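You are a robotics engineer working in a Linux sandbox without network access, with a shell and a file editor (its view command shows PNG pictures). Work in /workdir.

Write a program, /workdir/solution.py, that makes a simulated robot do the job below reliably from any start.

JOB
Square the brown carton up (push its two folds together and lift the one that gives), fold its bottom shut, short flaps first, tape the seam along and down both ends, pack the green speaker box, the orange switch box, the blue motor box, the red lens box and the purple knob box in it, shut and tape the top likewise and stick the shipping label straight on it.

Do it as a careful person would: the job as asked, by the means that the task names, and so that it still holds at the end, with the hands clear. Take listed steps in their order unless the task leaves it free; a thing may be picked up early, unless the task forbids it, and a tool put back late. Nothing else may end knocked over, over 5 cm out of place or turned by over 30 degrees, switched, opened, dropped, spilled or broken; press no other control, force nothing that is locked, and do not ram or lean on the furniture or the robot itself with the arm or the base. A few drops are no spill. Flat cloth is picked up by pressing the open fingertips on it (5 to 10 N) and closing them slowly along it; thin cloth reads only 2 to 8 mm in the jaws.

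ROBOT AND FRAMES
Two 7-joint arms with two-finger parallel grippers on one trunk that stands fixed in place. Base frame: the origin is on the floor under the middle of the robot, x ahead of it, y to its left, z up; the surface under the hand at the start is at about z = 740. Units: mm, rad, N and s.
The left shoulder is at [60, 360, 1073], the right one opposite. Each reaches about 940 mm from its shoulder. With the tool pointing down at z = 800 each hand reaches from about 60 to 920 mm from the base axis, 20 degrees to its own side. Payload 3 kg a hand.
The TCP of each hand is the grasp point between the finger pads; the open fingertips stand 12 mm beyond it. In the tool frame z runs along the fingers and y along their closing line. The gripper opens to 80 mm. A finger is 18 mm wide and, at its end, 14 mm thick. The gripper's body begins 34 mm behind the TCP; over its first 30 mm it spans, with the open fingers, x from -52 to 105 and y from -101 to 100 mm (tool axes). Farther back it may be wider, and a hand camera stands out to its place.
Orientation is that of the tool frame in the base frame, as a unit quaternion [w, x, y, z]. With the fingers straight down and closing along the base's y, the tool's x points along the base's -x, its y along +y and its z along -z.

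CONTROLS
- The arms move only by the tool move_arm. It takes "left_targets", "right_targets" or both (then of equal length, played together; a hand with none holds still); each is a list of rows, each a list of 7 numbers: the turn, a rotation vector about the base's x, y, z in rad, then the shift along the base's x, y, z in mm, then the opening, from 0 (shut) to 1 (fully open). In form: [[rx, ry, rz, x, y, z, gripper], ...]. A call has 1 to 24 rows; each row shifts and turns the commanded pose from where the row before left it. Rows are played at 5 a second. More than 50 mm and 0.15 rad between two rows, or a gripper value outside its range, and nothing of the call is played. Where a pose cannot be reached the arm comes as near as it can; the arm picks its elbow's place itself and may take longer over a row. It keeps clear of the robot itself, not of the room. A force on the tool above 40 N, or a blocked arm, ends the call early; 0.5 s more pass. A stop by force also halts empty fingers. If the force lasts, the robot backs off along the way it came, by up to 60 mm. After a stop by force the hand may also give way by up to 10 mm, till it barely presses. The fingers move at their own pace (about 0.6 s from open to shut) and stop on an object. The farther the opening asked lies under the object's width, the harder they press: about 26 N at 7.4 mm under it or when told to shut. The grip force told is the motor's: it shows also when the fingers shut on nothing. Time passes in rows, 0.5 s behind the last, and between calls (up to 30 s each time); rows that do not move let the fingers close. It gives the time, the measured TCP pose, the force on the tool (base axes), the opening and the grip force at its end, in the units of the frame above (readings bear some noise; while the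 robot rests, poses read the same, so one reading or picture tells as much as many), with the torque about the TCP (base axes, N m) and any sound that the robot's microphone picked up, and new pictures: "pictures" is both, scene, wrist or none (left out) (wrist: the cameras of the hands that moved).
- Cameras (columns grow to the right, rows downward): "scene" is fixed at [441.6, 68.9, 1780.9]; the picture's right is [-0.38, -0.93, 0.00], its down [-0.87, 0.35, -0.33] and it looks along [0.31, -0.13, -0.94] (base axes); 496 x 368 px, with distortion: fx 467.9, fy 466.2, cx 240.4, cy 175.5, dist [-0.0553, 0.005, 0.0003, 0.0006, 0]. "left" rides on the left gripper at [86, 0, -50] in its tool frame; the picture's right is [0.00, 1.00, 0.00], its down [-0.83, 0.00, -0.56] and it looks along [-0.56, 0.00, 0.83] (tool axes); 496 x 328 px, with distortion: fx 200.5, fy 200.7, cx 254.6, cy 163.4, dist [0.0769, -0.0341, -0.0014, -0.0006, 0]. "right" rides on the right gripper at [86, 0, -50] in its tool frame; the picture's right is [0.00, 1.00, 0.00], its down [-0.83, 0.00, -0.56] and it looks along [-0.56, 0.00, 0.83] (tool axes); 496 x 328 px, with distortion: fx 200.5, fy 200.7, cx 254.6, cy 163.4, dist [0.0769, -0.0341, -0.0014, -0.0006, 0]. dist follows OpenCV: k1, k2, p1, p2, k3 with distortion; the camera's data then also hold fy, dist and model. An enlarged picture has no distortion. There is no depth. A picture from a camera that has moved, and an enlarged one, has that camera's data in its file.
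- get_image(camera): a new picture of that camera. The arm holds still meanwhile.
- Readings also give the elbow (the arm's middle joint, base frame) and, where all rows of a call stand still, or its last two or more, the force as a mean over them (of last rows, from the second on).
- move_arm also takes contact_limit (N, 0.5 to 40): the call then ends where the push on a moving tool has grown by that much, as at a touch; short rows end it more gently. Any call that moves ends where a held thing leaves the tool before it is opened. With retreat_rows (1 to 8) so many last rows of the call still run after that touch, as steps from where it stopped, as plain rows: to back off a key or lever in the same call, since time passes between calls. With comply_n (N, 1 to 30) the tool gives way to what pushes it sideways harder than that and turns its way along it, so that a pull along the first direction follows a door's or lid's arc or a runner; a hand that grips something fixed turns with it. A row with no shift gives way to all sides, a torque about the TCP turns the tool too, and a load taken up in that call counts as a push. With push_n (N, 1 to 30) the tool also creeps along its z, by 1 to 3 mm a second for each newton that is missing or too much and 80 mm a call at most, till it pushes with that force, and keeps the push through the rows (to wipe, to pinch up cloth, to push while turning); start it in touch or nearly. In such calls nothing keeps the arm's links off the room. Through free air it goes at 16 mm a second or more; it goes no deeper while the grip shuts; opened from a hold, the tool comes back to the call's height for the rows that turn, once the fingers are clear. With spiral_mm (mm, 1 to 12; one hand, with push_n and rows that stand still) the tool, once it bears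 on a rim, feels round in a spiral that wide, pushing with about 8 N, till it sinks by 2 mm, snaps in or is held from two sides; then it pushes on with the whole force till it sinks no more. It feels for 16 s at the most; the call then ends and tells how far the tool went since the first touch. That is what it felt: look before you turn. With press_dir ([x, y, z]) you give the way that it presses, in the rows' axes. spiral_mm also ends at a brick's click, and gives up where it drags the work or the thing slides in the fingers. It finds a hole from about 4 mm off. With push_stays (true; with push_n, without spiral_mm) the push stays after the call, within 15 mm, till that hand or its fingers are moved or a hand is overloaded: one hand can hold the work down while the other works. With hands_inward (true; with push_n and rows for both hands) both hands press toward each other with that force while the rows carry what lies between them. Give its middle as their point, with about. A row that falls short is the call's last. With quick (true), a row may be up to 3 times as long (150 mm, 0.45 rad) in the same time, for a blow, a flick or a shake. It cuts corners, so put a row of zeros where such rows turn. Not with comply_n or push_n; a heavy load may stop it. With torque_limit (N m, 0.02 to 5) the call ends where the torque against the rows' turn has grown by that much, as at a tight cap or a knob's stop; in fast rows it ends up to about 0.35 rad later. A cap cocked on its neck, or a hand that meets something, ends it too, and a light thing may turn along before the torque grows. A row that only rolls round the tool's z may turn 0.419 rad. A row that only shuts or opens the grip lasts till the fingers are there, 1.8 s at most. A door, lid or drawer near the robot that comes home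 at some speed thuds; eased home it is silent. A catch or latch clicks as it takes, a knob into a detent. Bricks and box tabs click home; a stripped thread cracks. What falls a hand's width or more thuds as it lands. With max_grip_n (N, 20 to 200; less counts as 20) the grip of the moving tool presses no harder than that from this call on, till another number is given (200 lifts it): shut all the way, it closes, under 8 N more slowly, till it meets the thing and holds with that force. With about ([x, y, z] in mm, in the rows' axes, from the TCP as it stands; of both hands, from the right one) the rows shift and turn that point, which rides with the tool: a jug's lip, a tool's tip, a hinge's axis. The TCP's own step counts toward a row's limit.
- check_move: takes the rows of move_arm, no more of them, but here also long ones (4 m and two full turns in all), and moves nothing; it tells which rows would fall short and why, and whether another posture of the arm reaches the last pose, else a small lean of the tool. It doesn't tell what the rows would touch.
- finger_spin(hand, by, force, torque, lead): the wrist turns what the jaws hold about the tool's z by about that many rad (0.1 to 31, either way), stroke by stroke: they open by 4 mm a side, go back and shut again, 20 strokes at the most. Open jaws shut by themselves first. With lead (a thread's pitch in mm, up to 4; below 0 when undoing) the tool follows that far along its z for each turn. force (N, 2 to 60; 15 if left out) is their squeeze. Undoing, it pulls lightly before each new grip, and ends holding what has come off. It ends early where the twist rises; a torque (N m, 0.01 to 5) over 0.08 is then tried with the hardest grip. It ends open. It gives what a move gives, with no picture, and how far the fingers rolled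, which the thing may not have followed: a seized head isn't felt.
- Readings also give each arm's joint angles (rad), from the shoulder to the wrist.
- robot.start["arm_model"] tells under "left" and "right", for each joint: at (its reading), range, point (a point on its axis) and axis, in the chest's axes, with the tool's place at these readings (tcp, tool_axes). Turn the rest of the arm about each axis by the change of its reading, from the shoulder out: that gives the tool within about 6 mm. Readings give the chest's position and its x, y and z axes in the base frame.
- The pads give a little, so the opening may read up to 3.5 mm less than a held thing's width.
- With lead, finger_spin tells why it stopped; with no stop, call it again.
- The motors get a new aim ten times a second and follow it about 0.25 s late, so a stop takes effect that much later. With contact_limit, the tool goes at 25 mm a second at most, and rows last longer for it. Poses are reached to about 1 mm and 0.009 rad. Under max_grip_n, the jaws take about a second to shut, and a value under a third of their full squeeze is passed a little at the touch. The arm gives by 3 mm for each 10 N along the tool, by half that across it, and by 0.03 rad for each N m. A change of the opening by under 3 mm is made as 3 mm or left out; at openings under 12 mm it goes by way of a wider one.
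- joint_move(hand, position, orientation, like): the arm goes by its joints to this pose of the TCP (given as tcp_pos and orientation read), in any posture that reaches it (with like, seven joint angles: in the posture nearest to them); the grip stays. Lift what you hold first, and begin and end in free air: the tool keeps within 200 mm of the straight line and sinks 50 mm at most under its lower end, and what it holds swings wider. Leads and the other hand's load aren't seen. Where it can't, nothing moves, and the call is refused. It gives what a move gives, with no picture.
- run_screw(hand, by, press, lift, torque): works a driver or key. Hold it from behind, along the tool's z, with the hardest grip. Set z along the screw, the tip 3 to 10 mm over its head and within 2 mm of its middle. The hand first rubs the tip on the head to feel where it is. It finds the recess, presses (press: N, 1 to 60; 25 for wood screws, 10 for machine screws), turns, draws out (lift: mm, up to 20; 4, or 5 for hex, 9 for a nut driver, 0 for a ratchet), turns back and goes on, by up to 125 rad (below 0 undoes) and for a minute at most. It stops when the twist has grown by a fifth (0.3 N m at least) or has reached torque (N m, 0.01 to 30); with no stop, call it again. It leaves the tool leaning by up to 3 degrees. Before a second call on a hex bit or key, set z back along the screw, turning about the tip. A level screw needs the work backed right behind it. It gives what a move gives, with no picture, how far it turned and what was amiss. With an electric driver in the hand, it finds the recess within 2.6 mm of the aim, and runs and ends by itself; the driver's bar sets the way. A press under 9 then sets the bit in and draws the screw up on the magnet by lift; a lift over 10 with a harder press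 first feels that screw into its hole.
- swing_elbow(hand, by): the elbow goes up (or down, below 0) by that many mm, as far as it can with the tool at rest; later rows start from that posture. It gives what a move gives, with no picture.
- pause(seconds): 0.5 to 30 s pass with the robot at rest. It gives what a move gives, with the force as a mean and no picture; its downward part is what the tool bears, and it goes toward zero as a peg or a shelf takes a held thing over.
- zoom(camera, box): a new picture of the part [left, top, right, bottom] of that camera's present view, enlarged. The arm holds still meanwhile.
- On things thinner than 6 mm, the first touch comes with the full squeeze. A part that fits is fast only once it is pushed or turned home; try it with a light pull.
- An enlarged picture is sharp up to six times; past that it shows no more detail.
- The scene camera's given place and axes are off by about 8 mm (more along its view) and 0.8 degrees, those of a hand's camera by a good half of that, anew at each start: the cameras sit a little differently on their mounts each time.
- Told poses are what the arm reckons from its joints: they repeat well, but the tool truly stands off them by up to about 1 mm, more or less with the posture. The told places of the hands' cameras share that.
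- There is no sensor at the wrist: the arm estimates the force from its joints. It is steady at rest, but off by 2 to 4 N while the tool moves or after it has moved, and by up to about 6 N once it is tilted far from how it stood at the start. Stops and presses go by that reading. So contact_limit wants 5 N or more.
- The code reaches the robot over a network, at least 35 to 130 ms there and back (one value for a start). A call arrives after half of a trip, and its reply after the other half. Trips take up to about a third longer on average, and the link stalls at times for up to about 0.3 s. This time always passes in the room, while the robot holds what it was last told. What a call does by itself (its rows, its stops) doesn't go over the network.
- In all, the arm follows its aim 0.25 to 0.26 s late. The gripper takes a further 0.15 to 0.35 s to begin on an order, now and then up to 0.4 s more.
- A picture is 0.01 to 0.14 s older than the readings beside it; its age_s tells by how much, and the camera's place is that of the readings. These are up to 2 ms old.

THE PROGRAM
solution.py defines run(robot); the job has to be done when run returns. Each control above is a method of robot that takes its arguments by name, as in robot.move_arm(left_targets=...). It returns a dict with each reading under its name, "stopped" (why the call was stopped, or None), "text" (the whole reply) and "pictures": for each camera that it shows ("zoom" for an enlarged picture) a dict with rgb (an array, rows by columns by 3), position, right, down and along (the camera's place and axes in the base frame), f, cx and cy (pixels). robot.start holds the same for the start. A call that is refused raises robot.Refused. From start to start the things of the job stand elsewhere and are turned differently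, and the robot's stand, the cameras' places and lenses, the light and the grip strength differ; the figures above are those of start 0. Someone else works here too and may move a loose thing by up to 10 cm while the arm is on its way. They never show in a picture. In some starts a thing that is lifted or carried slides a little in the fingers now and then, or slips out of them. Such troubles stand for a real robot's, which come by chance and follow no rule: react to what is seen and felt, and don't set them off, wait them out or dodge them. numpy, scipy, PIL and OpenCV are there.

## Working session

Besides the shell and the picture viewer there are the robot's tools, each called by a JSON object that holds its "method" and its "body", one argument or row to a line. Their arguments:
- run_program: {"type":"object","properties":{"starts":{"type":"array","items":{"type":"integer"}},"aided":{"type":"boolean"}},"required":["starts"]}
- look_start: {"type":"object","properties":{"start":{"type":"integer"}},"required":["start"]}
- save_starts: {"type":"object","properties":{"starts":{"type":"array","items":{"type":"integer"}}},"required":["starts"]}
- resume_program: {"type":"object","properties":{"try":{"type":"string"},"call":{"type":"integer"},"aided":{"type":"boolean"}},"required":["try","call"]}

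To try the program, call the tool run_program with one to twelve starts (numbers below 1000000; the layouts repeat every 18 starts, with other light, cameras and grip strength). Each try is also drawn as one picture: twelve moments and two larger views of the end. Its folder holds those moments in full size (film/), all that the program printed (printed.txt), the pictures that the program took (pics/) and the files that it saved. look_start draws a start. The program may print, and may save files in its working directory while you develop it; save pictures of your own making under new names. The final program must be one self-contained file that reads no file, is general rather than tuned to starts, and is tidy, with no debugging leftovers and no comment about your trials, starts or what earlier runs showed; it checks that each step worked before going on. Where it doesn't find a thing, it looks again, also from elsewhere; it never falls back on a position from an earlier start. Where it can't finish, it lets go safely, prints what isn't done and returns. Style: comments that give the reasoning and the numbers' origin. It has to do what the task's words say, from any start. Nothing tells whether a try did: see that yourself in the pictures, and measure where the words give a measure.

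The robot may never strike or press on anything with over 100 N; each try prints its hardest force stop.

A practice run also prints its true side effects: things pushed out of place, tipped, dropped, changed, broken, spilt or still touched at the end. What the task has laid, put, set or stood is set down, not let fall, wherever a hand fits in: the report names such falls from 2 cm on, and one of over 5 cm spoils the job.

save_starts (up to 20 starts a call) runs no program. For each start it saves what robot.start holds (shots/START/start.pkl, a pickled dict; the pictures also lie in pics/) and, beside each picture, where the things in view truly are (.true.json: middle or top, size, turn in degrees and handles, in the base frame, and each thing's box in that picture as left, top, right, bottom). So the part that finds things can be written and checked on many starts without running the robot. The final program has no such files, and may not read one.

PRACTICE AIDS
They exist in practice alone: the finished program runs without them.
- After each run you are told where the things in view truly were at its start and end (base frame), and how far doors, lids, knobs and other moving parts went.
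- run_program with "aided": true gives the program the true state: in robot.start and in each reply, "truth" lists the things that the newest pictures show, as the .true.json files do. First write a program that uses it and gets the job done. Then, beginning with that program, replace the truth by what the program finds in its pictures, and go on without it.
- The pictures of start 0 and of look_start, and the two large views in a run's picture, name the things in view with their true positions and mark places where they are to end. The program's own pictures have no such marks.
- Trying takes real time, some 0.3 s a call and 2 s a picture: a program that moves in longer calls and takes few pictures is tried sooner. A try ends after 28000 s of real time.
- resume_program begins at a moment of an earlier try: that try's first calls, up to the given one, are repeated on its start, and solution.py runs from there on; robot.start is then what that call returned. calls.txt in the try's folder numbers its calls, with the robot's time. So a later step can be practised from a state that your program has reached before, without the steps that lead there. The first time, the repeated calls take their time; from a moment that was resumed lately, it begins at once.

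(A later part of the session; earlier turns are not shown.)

```bash
cd /workdir && cat src/g_job.py
```

```text
# ---------------------------------------------------------------- the job

class Job:
    """The steps of the job, and what is known of the things."""

    def __init__(self, robot):
        self.arms = Arms(robot)
        self.eyes = Eyes(self.arms)
        self.boxes, self.flaws = {}, []
        self.spot = self.label = self.gun = self.flat = self.lying = self.carton = None

    def until(self, done, act, tries=4):
        """Act and check, again and again. The check also finds out how things stand for the next go."""
        for _ in range(tries):
            try:
                act()
            except Trouble as trouble:
                print("Starting this step again:", trouble)
                self.arms.draw_back()
            if done():
                return True
        return False

    def must(self, done, act, complaint, tries=4):
        if not self.until(done, act, tries):
            raise Trouble(complaint)

    # ---- finding things

    def survey(self):
        views = self.eyes.survey()
        left, right = views[0::2], views[1::2]

        def find(hand, finder, views, name, z):
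            found, share = best_of(map(finder, views))
            # What the survey missed is sought from the middle of that hand's half of the table.
            return found if share > 0.6 else self.eyes.search(hand, finder, vec(750, 300 * SIDE[hand], z), name)[0]

        for colour in BOXES:
            self.boxes[colour] = find("left", lambda view: find_box(view, colour), left[:2] + left[3:4], colour + " box", BOX_TOP)
        self.gun = find("right", find_gun, right[:2], "tape gun", GUN_LEVEL)
        self.label = find("right", find_label, right, "label", LABEL_LEVEL)
        self.flat = find_card([right[1], right[3], left[3]], flat_shape, vec(690, -40, -90))[0]
        # The gun's roll swings out 180 mm beyond the carton's middle and must clear the label's near end.
        self.spot = vec(np.clip(self.label[0] - 235, 630, 660), -5, 0); check('survey', self)

    def see(self, *cases):
        """Look at the carton. Gives which of the cases (shape, guess) fits it best, and with what numbers."""
        shape, guess = cases[0]
        middle = np.vstack(shape(guess)).mean(axis=0)
        for bearing, tilt, enough in ((65, 38, 0.7), (40, 30, 0.65), (80, 45, 0.55)):
            views = self.eyes.overview(middle, bearing, tilt)
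            fits = [find_card(views, shape, guess) for shape, guess in cases]
            # The first case is the expected one, and wins a near tie.
            case = int(np.argmax([share - 0.02 * (number > 0) for number, (_, share) in enumerate(fits)]))
            say(self.arms, 'see', case, fits[case][0], *['%.2f' % share for _, share in fits], angles())
            if fits[case][1] > enough:
                return case, fits[case][0]
        raise Trouble("the carton is not as it should be")

    def standing(self, flaps):
        """The case that the carton stands where it was, with its flaps at these angles."""
        return standing_shape(self.carton.foot), np.r_[self.carton.centre[:2], self.carton.seam, flaps]

    def stands(self, found):
        seam = self.carton.seam + wrap(found[2] - self.carton.seam, 180)
        self.carton = Carton(found, seam, self.carton.foot, tuple(np.clip(found[3:], -110, 95)))
        return np.array(self.carton.flaps)

    def see_flaps(self, *guesses):
        """Find the standing carton. Gives the angles of its flaps: left, right, far and near."""
        return self.stands(self.see(*map(self.standing, guesses))[1])

    def has_moved(self, flaps):
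        """A glance with the idle right hand while the left one works: is the carton still there?"""
        found, share = find_card([self.eyes.view("right")], *self.standing(flaps)); say(self.arms, 'glance', found, '%.2f' % share, angles())
        return share > 0.55 and np.linalg.norm(level(found) - self.carton.centre) > 15

    def off_the_spot(self, seam=SEAM):
        return np.linalg.norm(self.carton.centre - self.spot) > 18 or abs(self.carton.seam - seam) > 6

    # ---- the boxes

    def look_for_box(self, colour):
        near = level(self.boxes[colour], BOX_TOP)
        self.boxes[colour], view = self.eyes.search("left", lambda view: find_box(view, colour), near, colour + " box")
        for other in self.boxes:
            found, share = find_box(view, other)
            if share > 0.8 and np.linalg.norm(level(found - self.boxes[other])) > 12:
                self.boxes[other] = found; say(self.arms, 'moved', other, found, box_truth(other))
        return self.boxes[colour]

    def take_box(self, colour):
        for slides_left in (3, 2, 1, 0):
            box = self.look_for_box(colour)
            way = way_to_room(box, [self.boxes[other] for other in self.boxes if other != colour], self.carton)
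            say(self.arms, colour, box, box_truth(colour), way)
            over_box(self.arms, box)
            if not way.any() or not slides_left:
                return grasp_box(self.arms, self.eyes, colour, box)
            slide_box(self.arms, box, way)
            self.boxes[colour] = box + way

    def clear_the_spot(self):
        arms, carton, plan = self.arms, Carton(self.spot, SEAM, SHUT_END), []

        def blocked(colour, place):
            return any(overlap(place, (80, 55), self.boxes[other], (80, 55)) for other in self.boxes if other != colour)

        def park():
            if not plan or blocked(*plan[0]):
                plan[:] = parking_moves(self.boxes, carton)
            colour, place = plan[0]
            self.take_box(colour)
            set_box_down(arms, self.boxes[colour] if blocked(colour, place) else place)
            if not blocked(colour, place):
                self.boxes[colour] = plan.pop(0)[1]

        def clear():
            return not any(in_the_way(box, carton) for box in self.boxes.values())

        arms.home(*HANDS)
        if not clear():
            self.must(clear, park, "the boxes could not be put aside", 14)

    def pack_box(self, colour, place):
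        arms = self.arms

        def watch():
            arms.one("right", looking(self.carton.at(0, 0, 0), 85, 52, 500))

        def put():
            watch()
            self.take_box(colour)
            try:
                arms.one("left", (level(arms.aim["left"][0], 950), None), in_carton(self.carton, place, 950))
                if self.has_moved(self.carton.flaps):
                    raise Trouble("the carton has moved")
                put_in(arms, self.carton, place)
            except Trouble:
                if arms.holds("left", 40):
                    arms.rise("left", 950)
                    set_box_down(arms, self.boxes[colour])
                raise

        def packed():
            if arms.aim["left"][0][1] > 150:
                self.see_flaps(self.carton.flaps)
                arms.home(*HANDS)
                over_box(arms, self.carton.centre)
            arms.one("left", in_carton(self.carton, (0, 990, 0)))
            found = is_packed(self.eyes.view("left"), colour, self.carton); say(arms, 'packed', colour, found, box_truth(colour))
            return found

        self.must(packed, put, "the %s box could not be packed" % colour)
        del self.boxes[colour]

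    def pack(self):
        self.arms.home("right")
        for number, colour in enumerate(BOXES):
            self.pack_box(colour, PLACES[number])
            if number < 2:
                self.until(lambda: True, lambda: widen_gap(self.arms, self.carton))
        self.see_flaps(self.carton.flaps)

    # ---- the carton

    def square(self):
        def act():
            for slides_left in (3, 2, 1, 0):
                self.arms.home(*HANDS)
                if np.all(abs(self.flat - FLAT_PLACE) < (12, 12, 4)) or not slides_left:
                    return square_up(self.arms, self.flat)
                slide_flat(self.arms, self.flat)
                self.flat = self.see((flat_shape, FLAT_PLACE))[1]

        def squared():
            case, found = self.see((lying_shape(OPEN_END), vec(665, -88, 0, 0)), (flat_shape, self.flat))
            if case:
                self.flat = found
            else:
                self.lying = found
            return not case and abs(found[3]) < 12

        self.flat = self.see((flat_shape, self.flat))[1]
        self.must(squared, act, "the carton could not be squared up")

    def stand(self, foot):
        """Stand the lying carton on its far end, which reaches foot mm from the walls' middle."""
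        def act():
            self.arms.home("right")
            if self.lying is None:
                carry_by_flap(self.arms, self.carton, self.spot)
            else:
                stand_up(self.arms, self.lying, foot, self.spot)

        def stood():
            self.carton = Carton(self.spot, SEAM, foot)
            case, found = self.see(self.standing(STANDING), (lying_shape(foot), lain))
            self.lying = found if case else None
            if not case:
                self.stands(found)
            return not case and not self.off_the_spot()

        lain = self.lying
        self.must(stood, act, "the carton could not be stood up")

    def shut(self, empty):
        def shorts_in():
            rest, longs = 88 if empty else 65, self.carton.flaps[2:]
            cases = [(left, right, *longs) for left in (rest, self.carton.flaps[0]) for right in (rest, self.carton.flaps[1])]
            return min(self.see_flaps(*cases)[:2]) > 45

        def longs_in():
            cases = [(80, 80, far, near) for far in (48, self.carton.flaps[2]) for near in (48, self.carton.flaps[3])]
            return min(self.see_flaps(*cases)[2:]) > 30

        self.must(shorts_in, lambda: fold_short_flaps(self.arms, self.carton, 148 if empty else 112), "the short flaps do not stay in")
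        self.must(longs_in, lambda: fold_long_flaps(self.arms, self.carton, empty), "the long flaps do not stay in")

    def turn_to(self, seam):
        """Turn the shut carton, stroke by stroke, and bring it to the spot."""
        def stroke():
            # Both arms reach round the carton while the line between the hands bears 50 to 147 degrees.
            missing = seam - self.carton.seam
            firsts = [first for first in self.carton.seam % 90 + vec(0, 90) if 45 < first < 147]
            first = min(firsts, key=lambda first: abs(first + missing - 105))
            self.carton = turn_carton(self.arms, self.carton, first, np.clip(first + missing, 50, 140), self.spot)

        def there():
            self.see_flaps(self.carton.flaps, (80, 80, 48, 48))
            return not self.off_the_spot(seam)

        if self.off_the_spot(seam):
            self.must(there, stroke, "the carton could not be turned", 7)
        self.carton = Carton(self.carton.centre, self.carton.seam % 180, self.carton.foot, self.carton.flaps)

    def look_for_gun(self):
        """Where the gun lies and which way up: its handle's middle, and its yaw, dip and roll."""
        near, views, best = level(self.carton.centre + (70, -370, 0), GUN_LEVEL), [], (None, 0.0)
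        for bearing, tilt, distance in ((-10, 30, 520), (40, 35, 400), (-50, 35, 400), (0, 25, 380)):
            self.arms.home("right") if not views else None
            self.arms.one("right", looking(near, bearing, tilt, distance), may_stop=True)
            views.append(self.eyes.view("right"))
            best = find_fallen_gun(views); say(self.arms, 'fallen', len(views), best[0], '%.2f' % best[1], true_fallen())
            if best[1] > 0.3:
                near = level(best[0][:3] + gun_frame(*best[0][3:]) @ GUN_GRASP * 2, GUN_LEVEL)
            if len(views) > 2 and best[1] > 0.6:
                return best[0]
        raise Trouble("the tape gun is not to be seen")

    def put_gun_back(self):
        """Bring a gun that has fallen, or was set down on the way, back to its place."""
        arms, free = self.arms, self.carton.centre - EY * 375

        def act():
            frame = gun_frame(*fallen[3:])
            lying = np.r_[fallen[:2], wrap(bearing_of(frame[:, 0]))]
            handy = frame[2, 2] > 0 and within_reach(lying)[2] - 20 < lying[2] < 140
            grasp = level(fallen[:3] + frame @ (GUN_GRASP if handy else GUN_BUTT))
            # The hand's body reaches 101 mm from the grasp, the label 70 mm from its middle, the carton 138.
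            room = min(790 - grasp[0], np.linalg.norm(grasp - level(self.label)) - 175, np.linalg.norm(grasp - self.carton.centre) - 245)
            if abs(frame[2, 2]) < 0.55:
                topple_gun(arms, fallen, free); say(arms, 'toppled')
            elif room < 0 or abs(frame[2, 2]) < 0.97:
                drag_gun(arms, fallen, free + EY * 30); say(arms, 'dragged')
            elif not handy:
                turn_gun(arms, fallen, free); say(arms, 'turned')
            else:
                carry_gun(arms, *low_way(take_gun(arms, self.eyes, lying), self.carton))
                lay_gun_down(arms, self.gun, self.carton); say(arms, 'put back')
            arms.rise("right", 960)

        def back():
            fallen[:] = self.look_for_gun()
            return np.linalg.norm(level(fallen) - level(self.gun)) < 25 and np.trace(gun_frame(*fallen[3:]).T @ gun_frame(self.gun[2])) > 2.93

        fallen = np.zeros(6)
        if not back():
            self.must(back, act, "the tape gun could not be put back", 8)

    def tape_half(self):
        """Tape the right end and the right half of the seam."""
        arms = self.arms

        def act():
            self.turn_to(SEAM)
            hold_seam(arms, self.carton)
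            if self.has_moved(SHUT):
                raise Trouble("the carton has moved")
            try:
                self.gun = take_gun(arms, self.eyes, self.gun)
                try:
                    lay_strip(arms, self.eyes, self.gun, self.carton)
                finally:
                    if arms.holds("right", 15):
                        lay_gun_down(arms, self.gun, self.carton)
            except Trouble:
                arms.draw_back()
                self.put_gun_back()
                raise
            release_seam(arms, self.carton)

        def taped():
            arms.home("right")
            arms.one("right", looking(self.carton.at(-70, 0, SHUT_END), 100, 50, 300))
            view = self.eyes.view("right")
            self.see_flaps(SHUT, (80, 80, 48, 48))
            return bare_spots(view, self.carton) == 0

        if not self.until(taped, act):
            if min(self.carton.flaps[2:]) < 75:
                raise Trouble("the tape does not hold")
            self.flaws.append("the tape has gaps")

    def tape(self):
        """No arm reaches round both ends with the gun, so two strips overlap in the middle of the seam."""
        self.tape_half()
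        self.turn_to(SEAM - 180)
        self.tape_half()

    def turn_over(self):
        def act():
            self.turn_to(90)
            tip_over(self.arms, self.carton)

        def lies():
            guess = np.r_[(self.spot + EX * 30)[:2], 0, 0]
            case, found = self.see((lying_shape(SHUT_END), guess), self.standing(SHUT))
            if case:
                self.stands(found)
            self.lying = found
            return not case

        self.must(lies, act, "the carton could not be tipped over")
        self.stand(SHUT_END)

    def spread(self):
        self.must(lambda: max(self.see_flaps((-63, -63, -53, -53), self.carton.flaps)) < -40,
                  lambda: spread_flaps(self.arms, self.carton), "the top flaps do not stay out")

    def put_label(self):
        arms = self.arms
        arms.home("right")
        arms.one("right", looking(level(self.label, LABEL_LEVEL), 0, 48, 330))
        self.label, share = find_label(self.eyes.view("right")); say(arms, 'label', self.label, share, lab(arms, None))
        arms.home("left")
        arms.one("left", looking(self.carton.at(0, LABEL_FAR, SHUT_END + 30), -90, 55, 300))
        take_label(arms, self.label)
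        stick_label(arms, self.carton)
        self.see_flaps(SHUT); say(arms, 'end', lab(arms, None))

    def steps(self):
        return [("find the things", self.survey),
                ("make room for the carton", self.clear_the_spot),
                ("square the carton up", self.square),
                ("stand it bottom up", lambda: self.stand(OPEN_END)),
                ("fold its bottom shut", lambda: self.shut(True)),
                ("tape its bottom", self.tape),
                ("turn it over", self.turn_over),
                ("spread its top flaps", self.spread),
                ("pack the five boxes", self.pack),
                ("fold its top shut", lambda: self.shut(False)),
                ("tape its top", self.tape),
                ("stick the label on", self.put_label)]
```

```bash
cd /workdir && cat src/c_carton.py
```

```text
# ---------------------------------------------------------------- the carton: its shape, and finding it

# The carton's measures. Its hinges lie on the inner faces; heights count from the walls' middle.
HALF_LONG, HALF_WIDE, BOARD = 110.0, 75.0, 3.5
SHORT_HINGE, LONG_HINGE, FLAP = 46.0, 50.5, 76.0
SHUT_END, OPEN_END = LONG_HINGE + BOARD, LONG_HINGE + FLAP
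# The seam points 115 degrees to the left during the work: with the seam square to the robot,
# the right wrist would pass through its straight posture as it tapes.
SEAM = 115.0
STANDING, SHUT = (0, 0, 0, 0), (90, 90, 90, 90)   # flap angles: left, right, far, near


class Carton:
    """The standing carton's own frame: along the seam to the left, across it to the far side, and up."""

    def __init__(self, centre, seam, foot, flaps=SHUT):
        self.centre, self.seam, self.foot, self.flaps = level(centre), seam, foot, flaps
        self.along, self.far = heading(seam), heading(seam - 90)

    def at(self, along, far, up):
        """foot is how far the lower end stands out from the walls' middle."""
        return self.centre + self.along * along + self.far * far + EZ * (TABLE + self.foot + up)

    def short_flap(self, hand):
        """Hinge and outward direction of the upper short flap on that hand's side."""
        return self.at(HALF_LONG * SIDE[hand], 0, SHORT_HINGE), self.along * SIDE[hand]

    def long_flap(self, hand):
        """The same for the long flap that the hand works: the far one is the left hand's."""
        return self.at(0, HALF_WIDE * SIDE[hand], LONG_HINGE), self.far * SIDE[hand]

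    def parts(self):
        body = vec(*[self.at(*corner) for corner in block((-HALF_LONG - BOARD, HALF_LONG + BOARD),
                                                          (-HALF_WIDE - BOARD, HALF_WIDE + BOARD), (-self.foot, LONG_HINGE))])
        hinges = [self.short_flap(hand) + (HALF_WIDE,) for hand in HANDS] + [self.long_flap(hand) + (HALF_LONG,) for hand in HANDS]
        return [body] + [vec(*[on_flap(hinge, out, angle, radius, off) + np.cross(EZ, out) * side
                               for radius, off, side in block((0, FLAP), (0, BOARD), (3 - half, half - 3))])
                         for (hinge, out, half), angle in zip(hinges, self.flaps)]


def on_flap(hinge, out, angle, radius, off):
    """A point that far from the hinge and off the inner face of a flap. Angle 0 stands, 90 is shut."""
    return hinge + (EZ * cosd(angle) - out * sind(angle)) * radius + (out * cosd(angle) + EZ * sind(angle)) * off


def find_card(views, shape, guess):
    """Fit a shape of the carton (x, y, turn, ...) to the brown in the views, also if it was moved."""
    def on_table(point):
        return 450 < point[0] < 1000 and abs(point[1]) < 450

    guesses, masks, middle = [guess], [], np.vstack(shape(guess)).mean(axis=0)
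    for view in views:
        large = [blob for blob in blobs(coloured(view, "brown"), 1500) if on_table(middle_of(view, blob, middle[2]))]
        masks.append(filled(view, large))
        if large:
            shift = middle_of(view, max(large, key=cv2.contourArea), middle[2]) - middle
            guesses += [np.r_[guess[:3] + vec(*shift[:2], twist), guess[3:]] for twist in (0, 25, -25)]
    found, share = best_fit(views, masks, shape, guesses, 0.7)
    return (found, share) if share and on_table(found) else (guess, 0.0)


def flat_shape(numbers):
    """The flat carton about the middle of the long wall that lies on the table; its x points to the right."""
    return posed([block((-107, 107), (-OPEN_END, OPEN_END), (TABLE, TABLE + 4)),
                  block((-107, 257), (5 - OPEN_END, OPEN_END - 5), (TABLE + 4, TABLE + 7)),
                  block((43, 257), (-OPEN_END, OPEN_END), (TABLE + 9, TABLE + 12.5))], *numbers)


def lying_shape(far_end):
    """The carton on a long wall, an open end toward the robot; the last number is its lean to the left."""
    def shape(numbers):
        tube = block((-OPEN_END + 2, far_end), (-HALF_LONG - BOARD, HALF_LONG + BOARD), (-HALF_WIDE - BOARD, HALF_WIDE + BOARD))
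        tube = tube @ vec(EX, EY, EY * sind(numbers[3]) + EZ * cosd(numbers[3]))
        return posed([tube + EZ * (TABLE - tube[:, 2].min())], *numbers[:3])
    return shape


def standing_shape(foot):
    """The standing carton: x, y, the seam's bearing and the angles of the four upper flaps."""
    return lambda numbers: Carton(numbers, numbers[2], foot, np.clip(numbers[3:], -110, 95)).parts()


# ---------------------------------------------------------------- the carton: handling it

FLAT_PLACE = vec(665, 55, -90)   # x, y and turn at which both arms have room to square the carton up


def slide_flat(arms, flat):
    """Press on the flat carton's walls with both hands and slide it to its place."""
    def pose(hand, part, up):
        x, y, yaw = flat + (FLAT_PLACE - flat) * part
        point = vec(x, y, TABLE + 2 * BOARD + up) + heading(yaw) * (75 - 145 * SIDE[hand])
        return placed(point, upright(heading(yaw - 90), -14), vec(5, 0, 12), 0)

    arms.move(**both(pose, (0, 140), (0, 15)))
    arms.move(**both(pose, (0, -3)), step=6); say(arms, 'pressed')
    arms.move(**both(pose, *[(part, -3) for part in np.linspace(0, 1, 18)]), step=15); say(arms, 'slid')
    arms.move(**both(pose, (1, 15), (1, 140)))


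def square_up(arms, flat):
    """Push the two folds together, lift the right one and bend the walls on past square."""
    right = heading(flat[2])
    ahead = np.cross(EZ, right)
    down = upright(-ahead)

    def at(u, up):
        return level(flat, TABLE + up) + right * u

    def stopper(inward, up=1.8, swing=0, lean=2):
        # The corner of the shut left fingertips, on the left fold.
        axes = turn(ahead, -lean) @ turn(EZ, -swing) @ down
        return placed(at(inward - HALF_LONG, up) + ahead * 9, axes, vec(-9, -14, 12), 0)

    def lifter(angle, shift=0, less=0, squeeze=0):
        # The edge of the shut right fingertips, on the arc of the fold that rises.
        fold = (2 * HALF_WIDE - less) * vec(cosd(angle), sind(angle))
        fold -= unit(fold + (2 * HALF_LONG, 0)) * squeeze
        return placed(at(HALF_LONG + shift + fold[0], 4.5 + fold[1]), turn(ahead, 10) @ down, vec(0, 14, 12), 0)

    def press(*stops):
        # Each hand is aimed squeeze mm into the card: 2 N for each.
        arms.move(left=[stopper(squeeze, swing=swing, lean=2 * (swing == 0)) for _, squeeze, swing in stops],
                  right=[lifter(angle, squeeze=squeeze) for angle, squeeze, _ in stops])

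    arms.move(left=[stopper(-20, 100), stopper(-8, 7), stopper(-2)],
              right=[(lifter(2, 30)[0] + EZ * 90, lifter(2)[1], 0), lifter(4, 8), lifter(2, 2)])
    press((2, 7, 0), (2, 7, 0))
    press(*[(angle, 9, 0) for angle in (3, 4, 6, 8, 11, 14, 17, 20, 24)]); say(arms, 'sq24', peeked(arms))
    press((24, 3.5, 0), (24, 3.5, 0))
    # The left hand's body would meet the rising wall: it turns its narrow side to it, later leans away.
    press(*[(24, 3.5, swing) for swing in np.linspace(7.5, 90, 12)])
    press(*[(angle, 3, 90) for angle in range(28, 49, 4)]); say(arms, 'sq48', peeked(arms))

    def raised(hand, angle, more=0):
        shift = np.interp(angle, (48, 52, 72), (0, 50, 140))
        if hand == "right":
            return lifter(angle, shift, np.interp(angle, (48, 70), (3, 1)) + more)
        lean = max(0, angle - 49)
        up = max(2.3 + 20 * sind(lean), 106 * sind(lean) - 61 * cosd(lean) + 5)   # the camera clears the table
        inward = shift + 220 - np.sqrt(220 ** 2 - up ** 2) + np.interp(angle, (48, 90), (2.5, -1.5))
        return stopper(inward, up, 90, lean)

    arms.move(**both(raised, *[(angle,) for angle in (49, 50, 51, *range(52, 85, 4))]), step=15); say(arms, 'sq84', peeked(arms))
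    arms.move(**both(raised, (88, 2), (92, 2), (95, 2), (95, 4), (95, 4)), step=15); say(arms, 'sq95', peeked(arms))
    point = arms.aim["left"][0]
    arms.one("left", *[(point - right * away + EZ * up, None)
                       for away, up in ((4, -2), (8, -3), (8, -3), (15, 5), (60, 70), (120, 220))])
    # The creases spring back by about 48 degrees, so the walls go on to 135.
    arms.one("right", *[raised("right", angle, 3) for angle in np.linspace(98, 135, 12)]); say(arms, 'sq135', peeked(arms))
    arms.rest(20)
    arms.one("right", *[raised("right", angle, 1 if angle > 100 else -1) for angle in np.linspace(132, 75, 18)])
    arms.shift("right", right * 30 + EZ * 150)


def pinch_card(arms):
    arms.set_grip("left", 0); say(arms, 'pinched', arms.width('left'))
    if not 1.5 < arms.width("left") < 2 * BOARD:
        raise Trouble("the fingers missed the flap")


def stand_up(arms, lying, foot, spot):
    """Pinch the upper flap of the lying carton, swing it upright and set it on the spot."""
    middle, yaw = level(lying), lying[2]
    pinch = vec(-(OPEN_END - 13), HALF_WIDE * sind(lying[3]), HALF_WIDE + BOARD / 2)

    def pose(angle, lift, grip, back=0):
        frame = turn(EZ, yaw + (SEAM - 90 - yaw) * angle / 90) @ turn(EY, angle)
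        height = foot * sind(angle) + (HALF_WIDE + BOARD) * cosd(angle) + lift
        centre = middle + (spot - middle) * angle / 90 + EZ * (TABLE + height)
        return centre + frame @ (pinch - EX * back), tool(frame[:, 0], frame[:, 1]), grip

    point, axes, _ = pose(0, 0, 0.5, 50)
    arms.one("left", (point + EZ * 130, turn(axes[:, 0], 45) @ axes, 0.5), (point, axes), pose(0, 0, 0.5))
    pinch_card(arms)
    arms.one("left", pose(0, 10, 0), *[pose(angle, 20, 0) for angle in range(6, 91, 6)])
    arms.one("left", pose(90, 0, 0), step=5); say(arms, 'stood', arms.width('left'))
    arms.set_grip("left", 0.3)
    arms.one("left", pose(90, 90, 0.3))


def carry_by_flap(arms, carton, spot):
    """Take the open carton by its upright far flap and set it on the spot."""
    def pose(part, lift, grip):
        moved = Carton(carton.centre + (spot - carton.centre) * part, carton.seam + (SEAM - carton.seam) * part, carton.foot)
        return moved.at(0, HALF_WIDE + BOARD / 2, OPEN_END - 13 + lift), upright(moved.along), grip

    arms.one("left", pose(0, 100, 0.6), pose(0, 0, 0.6))
    pinch_card(arms)
    arms.one("left", pose(0, 10, 0), pose(1, 10, 0), pose(1, 0, 0), step=10, swing=0.06)
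    arms.set_grip("left", 0.3)
    arms.one("left", pose(1, 90, 0.3))


def turn_carton(arms, carton, first, last, spot):
    """Take the shut carton between the open fingertips of both hands, turn it and bring it to the spot.
    first and last are the bearings of the line between the hands."""
    half = HALF_LONG if abs(wrap(first - carton.seam, 180)) < 45 else HALF_WIDE

    def pose(hand, part, gap, height):
        out = heading(first + (last - first) * part) * SIDE[hand]
        point = carton.at(0, 0, SHUT_END + height) + (spot - carton.centre) * part + out * (half + BOARD + gap)
        return placed(point, upright(out, -6), vec(-9, 0, 8), 0.9)

    arms.move(**both(pose, (0, 30, 60), (0, 30, -20)))
    arms.move(**both(pose, (0, -2, -20)), step=8)
    arms.move(**both(pose, *[(part, -2, -20) for part in np.linspace(0, 1, int(abs(last - first) / 6) + 3)]), step=15)
    arms.move(**both(pose, (1, 10, -20)), step=6)
    arms.move(**both(pose, (1, 30, 60)))
    return Carton(spot, carton.seam + last - first, carton.foot)


def tip_over(arms, carton):
    """Lay the carton, which stands on its top flaps with the seam across, on its far side."""
    def pose(hand, angle, gap, back=0):
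        out, ahead = carton.along * SIDE[hand], turn(carton.along, angle) @ carton.far
        height = OPEN_END * cosd(angle) + (HALF_WIDE + BOARD) * sind(angle) + 14 * min(1, 5 * sind(2 * angle))
        middle = carton.centre + carton.far * angle / 3 + EZ * (TABLE + height)
        point = middle + out * (HALF_LONG + BOARD + gap) - ahead * (HALF_WIDE - 18 + back)
        return placed(point, tool(ahead * cosd(6) - out * sind(6), out), vec(-9, 0, 8), 0.75)

    def above(hand, pitch, far, up):
        axes = tool(turn(carton.along, pitch) @ carton.far, carton.along * SIDE[hand])
        return carton.at(175 * SIDE[hand], far, up), axes, 0.75

    arms.move(**both(above, (90, -50, 135), (45, -70, 95), (0, -80, 35)))
    arms.move(**both(pose, (0, 30)))
    arms.move(**both(pose, (0, -3)), step=8)
    arms.move(**both(pose, *[(angle, -3) for angle in (3, 6, *range(12, 85, 6), 87, 90)])); say(arms, 'tipped')
    arms.move(**both(pose, (90, 10)), step=6)
    arms.move(**both(pose, (90, 30, 100)))


def spread_flaps(arms, carton):
    """Bend the top flaps out, opposite ones together so that the light carton stays."""
    def short(hand, angle, up=0):
        hinge, out = carton.short_flap(hand)
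        return placed(on_flap(hinge, out, angle, 56, -6) + EZ * up, upright(out), vec(5, 0, 8), 0)

    def long(hand, angle, up=0):
        hinge, out = carton.long_flap(hand)
        pitch = np.interp(angle, (-90, 0), (10, -10) if hand == "left" else (-15, -20))
        return placed(on_flap(hinge, out, angle, 56, -6) + EZ * up, upright(out, pitch), vec(5, 0, 8), 0)

    for pose, most in ((short, -108), (long, -95)):
        arms.move(**both(pose, (6, 60), (6,), *[(angle,) for angle in np.linspace(0, most, 12)]))
        arms.rest(4)
        arms.move(**both(pose, *[(angle,) for angle in np.linspace(most, -35, 8)], (-35, 70)))


def rising(angle):
    """The way (angle, up, away) of a fingertip that raises a flap from its angle to upright."""
    first = min(angle - 6, -12)
    return [(first, 90, 16), (first, 0, 16), *[(angle,) for angle in np.arange(first, -3, 10)]]


def fold_short_flaps(arms, carton, deepest):
    """Fold both short flaps in past shut and let the creases set. The inner finger of each open hand does it."""
    def pose(hand, angle, up=0, away=0):
        hinge, out = carton.short_flap(hand)
        if angle < 0:
            point = on_flap(hinge, out, angle, FLAP, 0) + out * 2 - EZ * 17
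        else:
            point = on_flap(hinge, out, angle, max(44, 58 - angle / 2), 2) - EZ * 14 * min(0, cosd(angle))
        return placed(point + EZ * up + out * away, upright(carton.far * SIDE[hand], 10), vec(0, 54, 12), 1.0)

    arms.move(**both(pose, *rising(min(carton.flaps[:2])), *[(angle,) for angle in np.linspace(0, deepest, 12)]))
    arms.rest(12); say(arms, 'shorts', peeked(arms))
    arms.move(**both(pose, (110,), (90,), (70,), (50,), (50, 70)))


def fold_long_flaps(arms, carton, empty):
    """Fold the long flaps over the short ones."""
    def hold_shorts(up):
        return placed(carton.at(0, -42, SHORT_HINGE + up), upright(-carton.far, -4), vec(0, 0, 12), 1.0)

    def pose(hand, angle, up=0, away=0):
        hinge, out = carton.long_flap(hand)
        if angle < 0:
            point = on_flap(hinge, out, angle, FLAP, 0) + out * 6 - EZ * 15
        else:
            point = on_flap(hinge, out, angle, max(52, 60 - angle / 3), 6)
        pitch = np.interp(angle, (-70, 0, 64), (8, -5, -35) if hand == "left" else (0, -5, -35))
        return placed(point + EZ * up + out * away + carton.along * 35, upright(out, pitch), vec(-5, 0, 8), 0)

    far, near = rising(carton.flaps[2]), rising(carton.flaps[3])
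    if empty:
        arms.move(**both(pose, *rising(min(carton.flaps[2:]))))
        lead = np.interp(range(0, 73, 9), (0, 36, 72), (0, 36, 80))
    else:
        arms.move(left=[pose("left", *far[0])], right=[hold_shorts(95)])
        arms.one("right", hold_shorts(45), hold_shorts(-2), step=12); say(arms, 'hold', peeked(arms))
        arms.one("left", *[pose("left", *stop) for stop in far[1:]], *[pose("left", angle) for angle in range(0, 65, 8)])
        arms.one("right", hold_shorts(95), *[pose("right", *stop) for stop in near]); say(arms, 'near', peeked(arms))
        lead = np.interp(range(0, 73, 9), (54, 72), (64, 80))
    arms.move(left=[pose("left", angle) for angle in lead], right=[pose("right", angle) for angle in range(0, 73, 9)])
    arms.move(left=[pose("left", 84)], right=[pose("right", 86)], step=3)
    arms.rest(10); say(arms, 'longs', peeked(arms))
    arms.move(**both(pose, (70,), (50,), (30,), (30, 60, 20)))


def on_seam(carton, up):
    """The left fingertips on both long flaps at the seam's left end, with the hand out of the gun's way."""
    axes = tool(-carton.along * cosd(40) - EZ * sind(40), EZ)
    return placed(carton.at(85, 0, SHUT_END + up), axes, vec(-9, 0, 10), 0.75)


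def hold_seam(arms, carton):
    arms.home("left")
    arms.one("left", on_seam(carton, 160), on_seam(carton, 60))
    arms.one("left", on_seam(carton, -3), step=8); say(arms, 'held', peeked(arms))


def release_seam(arms, carton):
    arms.one("left", on_seam(carton, 20), step=6)
    arms.one("left", on_seam(carton, 150))
```

```bash
cd /workdir && cat src/e_boxes.py src/f_label.py
```

```text
# ---------------------------------------------------------------- the boxes

BOXES = {"green": "speaker", "orange": "switch", "blue": "motor", "red": "lens", "purple": "knob"}
BOX_SIZE = 75.0, 50.0, 34.0
BOX_TOP, BOX_PITCH = TABLE + BOX_SIZE[2], 23
# For each box in turn: the grasp point along the seam and its height as it is let go, and the hand's roll.
PLACES = ((50, 787, 27), (-56, 791, -27), (0, 776, 0), (52, 819, 18), (-52, 820, -18))


def box_shape(numbers):
    length, width, height = BOX_SIZE
    return posed([block((-length / 2, length / 2), (-width / 2, width / 2), (TABLE, TABLE + height))], *numbers)


def find_box(view, colour):
    """x, y and turn of the box of that colour on the table, and the share of its outline that fits."""
    best = None, 0.0
    for blob in blobs(cv2.dilate(coloured(view, colour).astype(np.uint8), np.ones((5, 5))), 150):
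        middle = middle_of(view, blob, BOX_TOP - 15)
        if 450 < middle[0] < 1050 and -350 < middle[1] < 650:
            # The hull closes over the white print.
            hull = cv2.convexHull(cv2.findNonZero(filled(view, [blob]) & coloured(view, colour)))
            found = best_fit([view], [filled(view, [hull])], box_shape, [(*middle[:2], yaw) for yaw in (0, 60, 120)], 0.9)
            best = best_of([best, found])
    return best


def still_there(view, colour, box):
    """Whether the box's colour lies inside the outline that it should have, give or take 6 mm."""
    def silhouette(grow):
        corners = box_shape(box)[0]
        corners += np.sign(corners - corners.mean(axis=0)) * grow
        return filled(view, [cv2.convexHull(view.project(corners).astype(np.int32))]) > 0

    mask, outline = coloured(view, colour), silhouette(0)
    mask &= filled(view, [blob for blob in blobs(mask) if np.any(filled(view, [blob]) & outline)]) > 0
    return np.sum(mask & outline) > 0.1 * np.sum(outline) and np.sum(mask & ~silhouette(6)) < 0.03 * np.sum(outline)


def is_packed(view, colour, carton):
    """Whether the colour shows inside the carton's walls."""
    inside = vec(*[carton.at(*corner) for corner in block((-HALF_LONG, HALF_LONG), (-HALF_WIDE, HALF_WIDE), (0, SHORT_HINGE))])
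    mask = filled(view, [cv2.convexHull(view.project(inside).astype(np.int32))]) & coloured(view, colour)
    return bool(blobs(mask, 120))


def box_grasp(box, up=0):
    bearing = bearing_of(level(box) - SHOULDER["left"])
    camera = bearing + 60 + wrap(box[2] - bearing - 60, 180)
    return level(box, BOX_TOP - 4 + up), upright(heading(camera), BOX_PITCH)


def box_reach(box):
    """How far the wrist, 207 mm up the tool, is from the shoulder as the box is taken; the arm spans 790."""
    point, axes = box_grasp(box)
    return np.linalg.norm(point - axes[:, 2] * 207 - SHOULDER["left"])


def under_flaps(box, carton):
    """Whether the hand that takes the box would meet one of the carton's spread flaps, with 15 mm to spare."""
    point, axes = box_grasp(box)
    body = np.vstack([block((-20, 20), np.linspace(-101, 101, 9), (-36, -110)), block((-52, 111), (0,), (-50,))])
    body = point + body @ axes.T - carton.centre
    along, far = abs(body @ carton.along) - HALF_LONG, abs(body @ carton.far) - HALF_WIDE
    return np.any((np.minimum(along, far) < 15) & (np.maximum(along, far) < FLAP + 14))


def in_the_way(box, carton):
    """Whether the box lies where the carton is worked on, or could not be taken once that stands open."""
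    return box[1] < 225 or box_reach(box) > 780 or under_flaps(box, carton)


def overlap(one, size, other, other_size):
    """Whether two oblongs (x, y, turn) of these sizes share any ground."""
    return cv2.rotatedRectangleIntersection((one[:2].tolist(), size, one[2]), (other[:2].tolist(), other_size, other[2]))[0] > 0


def crowds(box, other):
    """Whether two boxes lie within 10 mm of each other, or one lies where the open jaws go for the other."""
    body, jaws = (85, 60), (44, 112)
    return any(overlap(box, one, other, two) for one, two in ((body, body), (jaws, body), (body, jaws)))


def way_to_room(box, others, carton):
    """The shortest slide, often none, after which the box is within reach and the jaws fit round it."""
    def cost(way):
        moved, length = box + way, np.linalg.norm(way)
        bad = [box_reach(moved) > (760 if length else 780), carton is not None and under_flaps(moved, carton),
               any(overlap(moved, (30, 110 if length else 100), other, BOX_SIZE[:2]) for other in others)]
        # The table is known to reach as far as the box lay, and to x = 610 and y = 378; the board begins at x = 850.
        off_table = moved[0] < min(box[0], 610) or moved[1] > max(box[1], 378) or moved[0] > max(box[0], 815)
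        bumps = sum(any(overlap(box + way * part, BOX_SIZE[:2], other, BOX_SIZE[:2]) for part in (0.33, 0.67, 1)) for other in others)
        return length + 80 * bumps + 400 * sum(bad) + 2000 * off_table

    return min([vec(0, 0, 0)] + [heading(angle) * length for angle in range(0, 360, 15) for length in range(20, 201, 15)], key=cost)


def parking_moves(boxes, carton):
    """The shortest list of (colour, new place) found by trial that leaves no box in the way.
    Each trial packs the boxes toward another corner of the table's near left part."""
    farthest = max(378, *(box[1] for box in boxes.values()))
    places = [place for place in block(range(625, 816, 10), np.arange(farthest, 220, -10), (SEAM - 90,))
              if not in_the_way(place, carton)]
    chance, plans = np.random.default_rng(0), []
    for trial in range(120):
        corner = heading(chance.uniform(0, 180))
        places.sort(key=lambda place: -place @ corner)
        lying, moves = dict(boxes), []
        left_over = {colour for colour in boxes if in_the_way(boxes[colour], carton)}
        for colour in [*chance.permutation(list(boxes)), *chance.permutation(list(boxes))]:
            if colour in left_over or left_over and chance.random() < trial / 200:
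                place = next((place for place in places
                              if not any(crowds(place, lying[other]) for other in lying if other != colour)), None)
                if place is not None:
                    lying[colour] = place
                    moves.append((str(colour), place))
                    left_over.discard(colour)
        if not left_over:
            plans.append(moves)
    if not plans:
        raise Trouble("there is no room to put the boxes aside")
    return min(plans, key=len)


def over_box(arms, box):
    axes = upright(heading(bearing_of(level(box) - SHOULDER["left"]) + 25), BOX_PITCH)
    arms.posture("left", level(box, BOX_TOP + 180), axes, (0.1, 0.4, 0.1, 1.6, -0.2, 1.4, -2.2))


def slide_box(arms, box, way):
    """Press the fingertips on the box's top and slide it."""
    out = unit(level(level(box) - SHOULDER["left"]))

    def pose(by, up):
        return placed(level(box, BOX_TOP + up) + by, upright(out, 35), vec(-9, 0, 12), 0.15)

    arms.one("left", pose(out * -20, 120), pose(0, 10))
    arms.one("left", pose(0, -3), step=5)
    arms.one("left", pose(way, -3), step=15)
    arms.one("left", pose(way, 150))


def grasp_box(arms, eyes, colour, box):
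    arms.one("left", box_grasp(box, 130) + (0.85,), box_grasp(box, 45))
    if not still_there(eyes.view("left"), colour, box):
        raise Trouble("the %s box has moved" % colour)
    arms.one("left", box_grasp(box, 22))
    arms.one("left", box_grasp(box), step=10, contact_limit=10)
    arms.set_grip("left", 0)
    if abs(arms.width("left") - BOX_SIZE[1]) > 6:
        raise Trouble("the fingers missed the %s box" % colour)


def set_box_down(arms, place):
    arms.one("left", (level(arms.aim["left"][0], max(arms.aim["left"][0][2], BOX_TOP + 55)), None))
    arms.one("left", box_grasp(place, arms.aim["left"][0][2] - BOX_TOP), box_grasp(place, 45))
    arms.one("left", box_grasp(place, 1), step=5, contact_limit=10, may_stop=True)
    arms.set_grip("left", 0.85)
    arms.one("left", box_grasp(place, 170))


def in_carton(carton, place, height=None):
    along, lowest, roll = place
    point = level(carton.at(along, 13 if roll else 17, 0), height or lowest)
    return point, turn(carton.far, roll) @ upright(carton.far, BOX_PITCH)


def put_in(arms, carton, place):
    """Lower the box into the carton until it is at its place or rests on something, and let go."""
    arms.one("left", in_carton(carton, place, 950), in_carton(carton, place, 885))
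    arms.one("left", in_carton(carton, place), step=8, contact_limit=12, may_stop=True); say(arms, 'down', arms.position('left'), arms.width('left'))
    if arms.holds("left", 40) and arms.position("left")[2] > place[1] + 22:
        raise Trouble("something in the carton is in the box's way")
    arms.set_grip("left", 0.74)
    arms.rise("left", 960)


def widen_gap(arms, carton):
    axes = upright(carton.far, BOX_PITCH)
    point = level(carton.at(0, 17, 0), 782)
    arms.one("left", (point + EZ * 140, axes, 0), (point, axes))
    for grip in (0.3, 0.6, 0.9):
        arms.set_grip("left", grip)
    say(arms, 'widened', arms.width('left'))
    arms.set_grip("left", 0.6)
    arms.shift("left", EZ * 170)


# ---------------------------------------------------------------- the label

LABEL_LENGTH, LABEL_WIDTH, LABEL_LEVEL = 114.0, 76.0, TABLE + 75


def label_shape(numbers, z=LABEL_LEVEL):
    return posed([block((-LABEL_LENGTH / 2, LABEL_LENGTH / 2), (-LABEL_WIDTH / 2, LABEL_WIDTH / 2), (z,))], *numbers)


def find_label(view, z=LABEL_LEVEL):
    """The pale oblong of the label's size at that height: x, y and the bearing of its length."""
    paleness, best = cv2.GaussianBlur(view.rgb.min(axis=2), (3, 3), 0.7), (None, 0.0)
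    for threshold in range(70, 230, 15):
        for blob in blobs((paleness > threshold) & view.known, 250):
            hull = cv2.convexHull(blob)
            (x, y), sides, yaw = cv2.minAreaRect(view.on_level(hull[:, 0], z)[:, :2].astype(np.float32))
            if abs(max(sides) - LABEL_LENGTH) < 10 and abs(min(sides) - LABEL_WIDTH) < 8 and x < 1100 and -700 < y < 150:
                guess = vec(x, y, wrap(yaw + 90 * (sides[1] > sides[0]), 180))
                found, share = fit([view], [filled(view, [hull])], lambda numbers: label_shape(numbers, z), guess, (1,))
                # Of the thresholds that fit, the one that gives the truest size.
                share -= (abs(max(sides) - LABEL_LENGTH) + abs(min(sides) - LABEL_WIDTH)) / 100
                best = best_of([best, (found, share)])
    return best


LABEL_PANEL, LABEL_PINCH = LABEL_LENGTH / 3, 17.0
LABEL_FAR = -36.5


def label_axes(ahead, pitch):
    return tool(ahead * cosd(pitch) - EZ * sind(pitch), np.cross(ahead, EZ))


def take_label(arms, label):
    ahead = heading(label[2])
    axes = label_axes(ahead, 36)
    bend = level(label, LABEL_LEVEL) - ahead * (LABEL_LENGTH / 2 - LABEL_PANEL)

    def pose(back, up, grip):
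        return placed(bend - ahead * back + EZ * up, axes, EZ * (12 + LABEL_PANEL - LABEL_PINCH), grip)

    arms.home("right")
    arms.posture("right", *pose(70, 120, 0.75)[:2], (-0.65, 1.05, 0.85, 1.6, -2.25, 0.55, 0.1))
    arms.one("right", pose(35, 0, 0.75))
    arms.one("right", pose(0, 0, 0.75), step=8)
    arms.set_grip("right", 0); say(arms, 'label pinched', arms.width('right'), lab(arms, 'right'))
    arms.one("right", pose(3, 10, 0), pose(10, 40, 0), pose(30, 90, 0), step=8)
    arms.one("right", pose(60, 180, 0)); say(arms, 'label lifted', arms.width('right'), lab(arms, 'right'))


def stick_label(arms, carton):
    def holder(up, back=0, grip=0):
        pitch = np.interp(up, (16, 72), (50, 36))
        reach = np.sqrt(np.interp(up, (16, 72), (91, 96)) ** 2 - min(up, 72) ** 2)
        point = carton.at(LABEL_LENGTH / 2 - reach - back, LABEL_FAR, SHUT_END + 2 + up)
        return placed(point, label_axes(carton.along, pitch), vec(0, 0, 12), grip)

    def presser(along, up, far=0):
        return placed(carton.at(along, LABEL_FAR + far, SHUT_END + 2 + up), upright(carton.along, -45), vec(7, 0, 10), 0)

    halfway = vec(700, -280, 1020), label_axes(heading(20), 75)
    arms.one("right", halfway, step=30, swing=0.1)
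    arms.posture("right", *halfway, (-0.65, 0.4, 0.85, 1.95, -0.35, 0.75, -1.6))
    arms.one("right", holder(170), holder(85), step=30, swing=0.1); say(arms, 'label over', lab(arms, 'left'))
    for ups in ((72, 64), (56, 48), (40, 32), (24, 16)):
        arms.one("right", *map(holder, ups), step=5); say(arms, 'label down', lab(arms, 'left'))
    arms.one("left", presser(70, 120), presser(38, 15))
    arms.one("left", presser(38, -3), step=5); say(arms, 'label pressed', lab(arms))
    arms.one("left", presser(38, 8), presser(13, 8), presser(13, -3), step=5); say(arms, 'label pressed', lab(arms))
    arms.set_grip("right", 0.1); say(arms, 'label let go', lab(arms))
    point = arms.aim["right"][0]
    arms.one("right", (point - carton.along * 12 + EZ * 4, None), (point - carton.along * 35 + EZ * 4, None), step=4); say(arms, 'label left', lab(arms))
    arms.shift("right", EZ * 80 - carton.along * 60)
    arms.one("right", looking(carton.at(0, LABEL_FAR, SHUT_END), 100, 55, 280)); say(arms, 'label left', lab(arms, 'right'))
    for along in (-10, -38):
        arms.one("left", (arms.aim["left"][0] + EZ * 14, None), presser(along, 11), presser(along, -3), step=5); say(arms, 'label pressed', lab(arms, 'right'))
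    arms.shift("left", EZ * 100)
```

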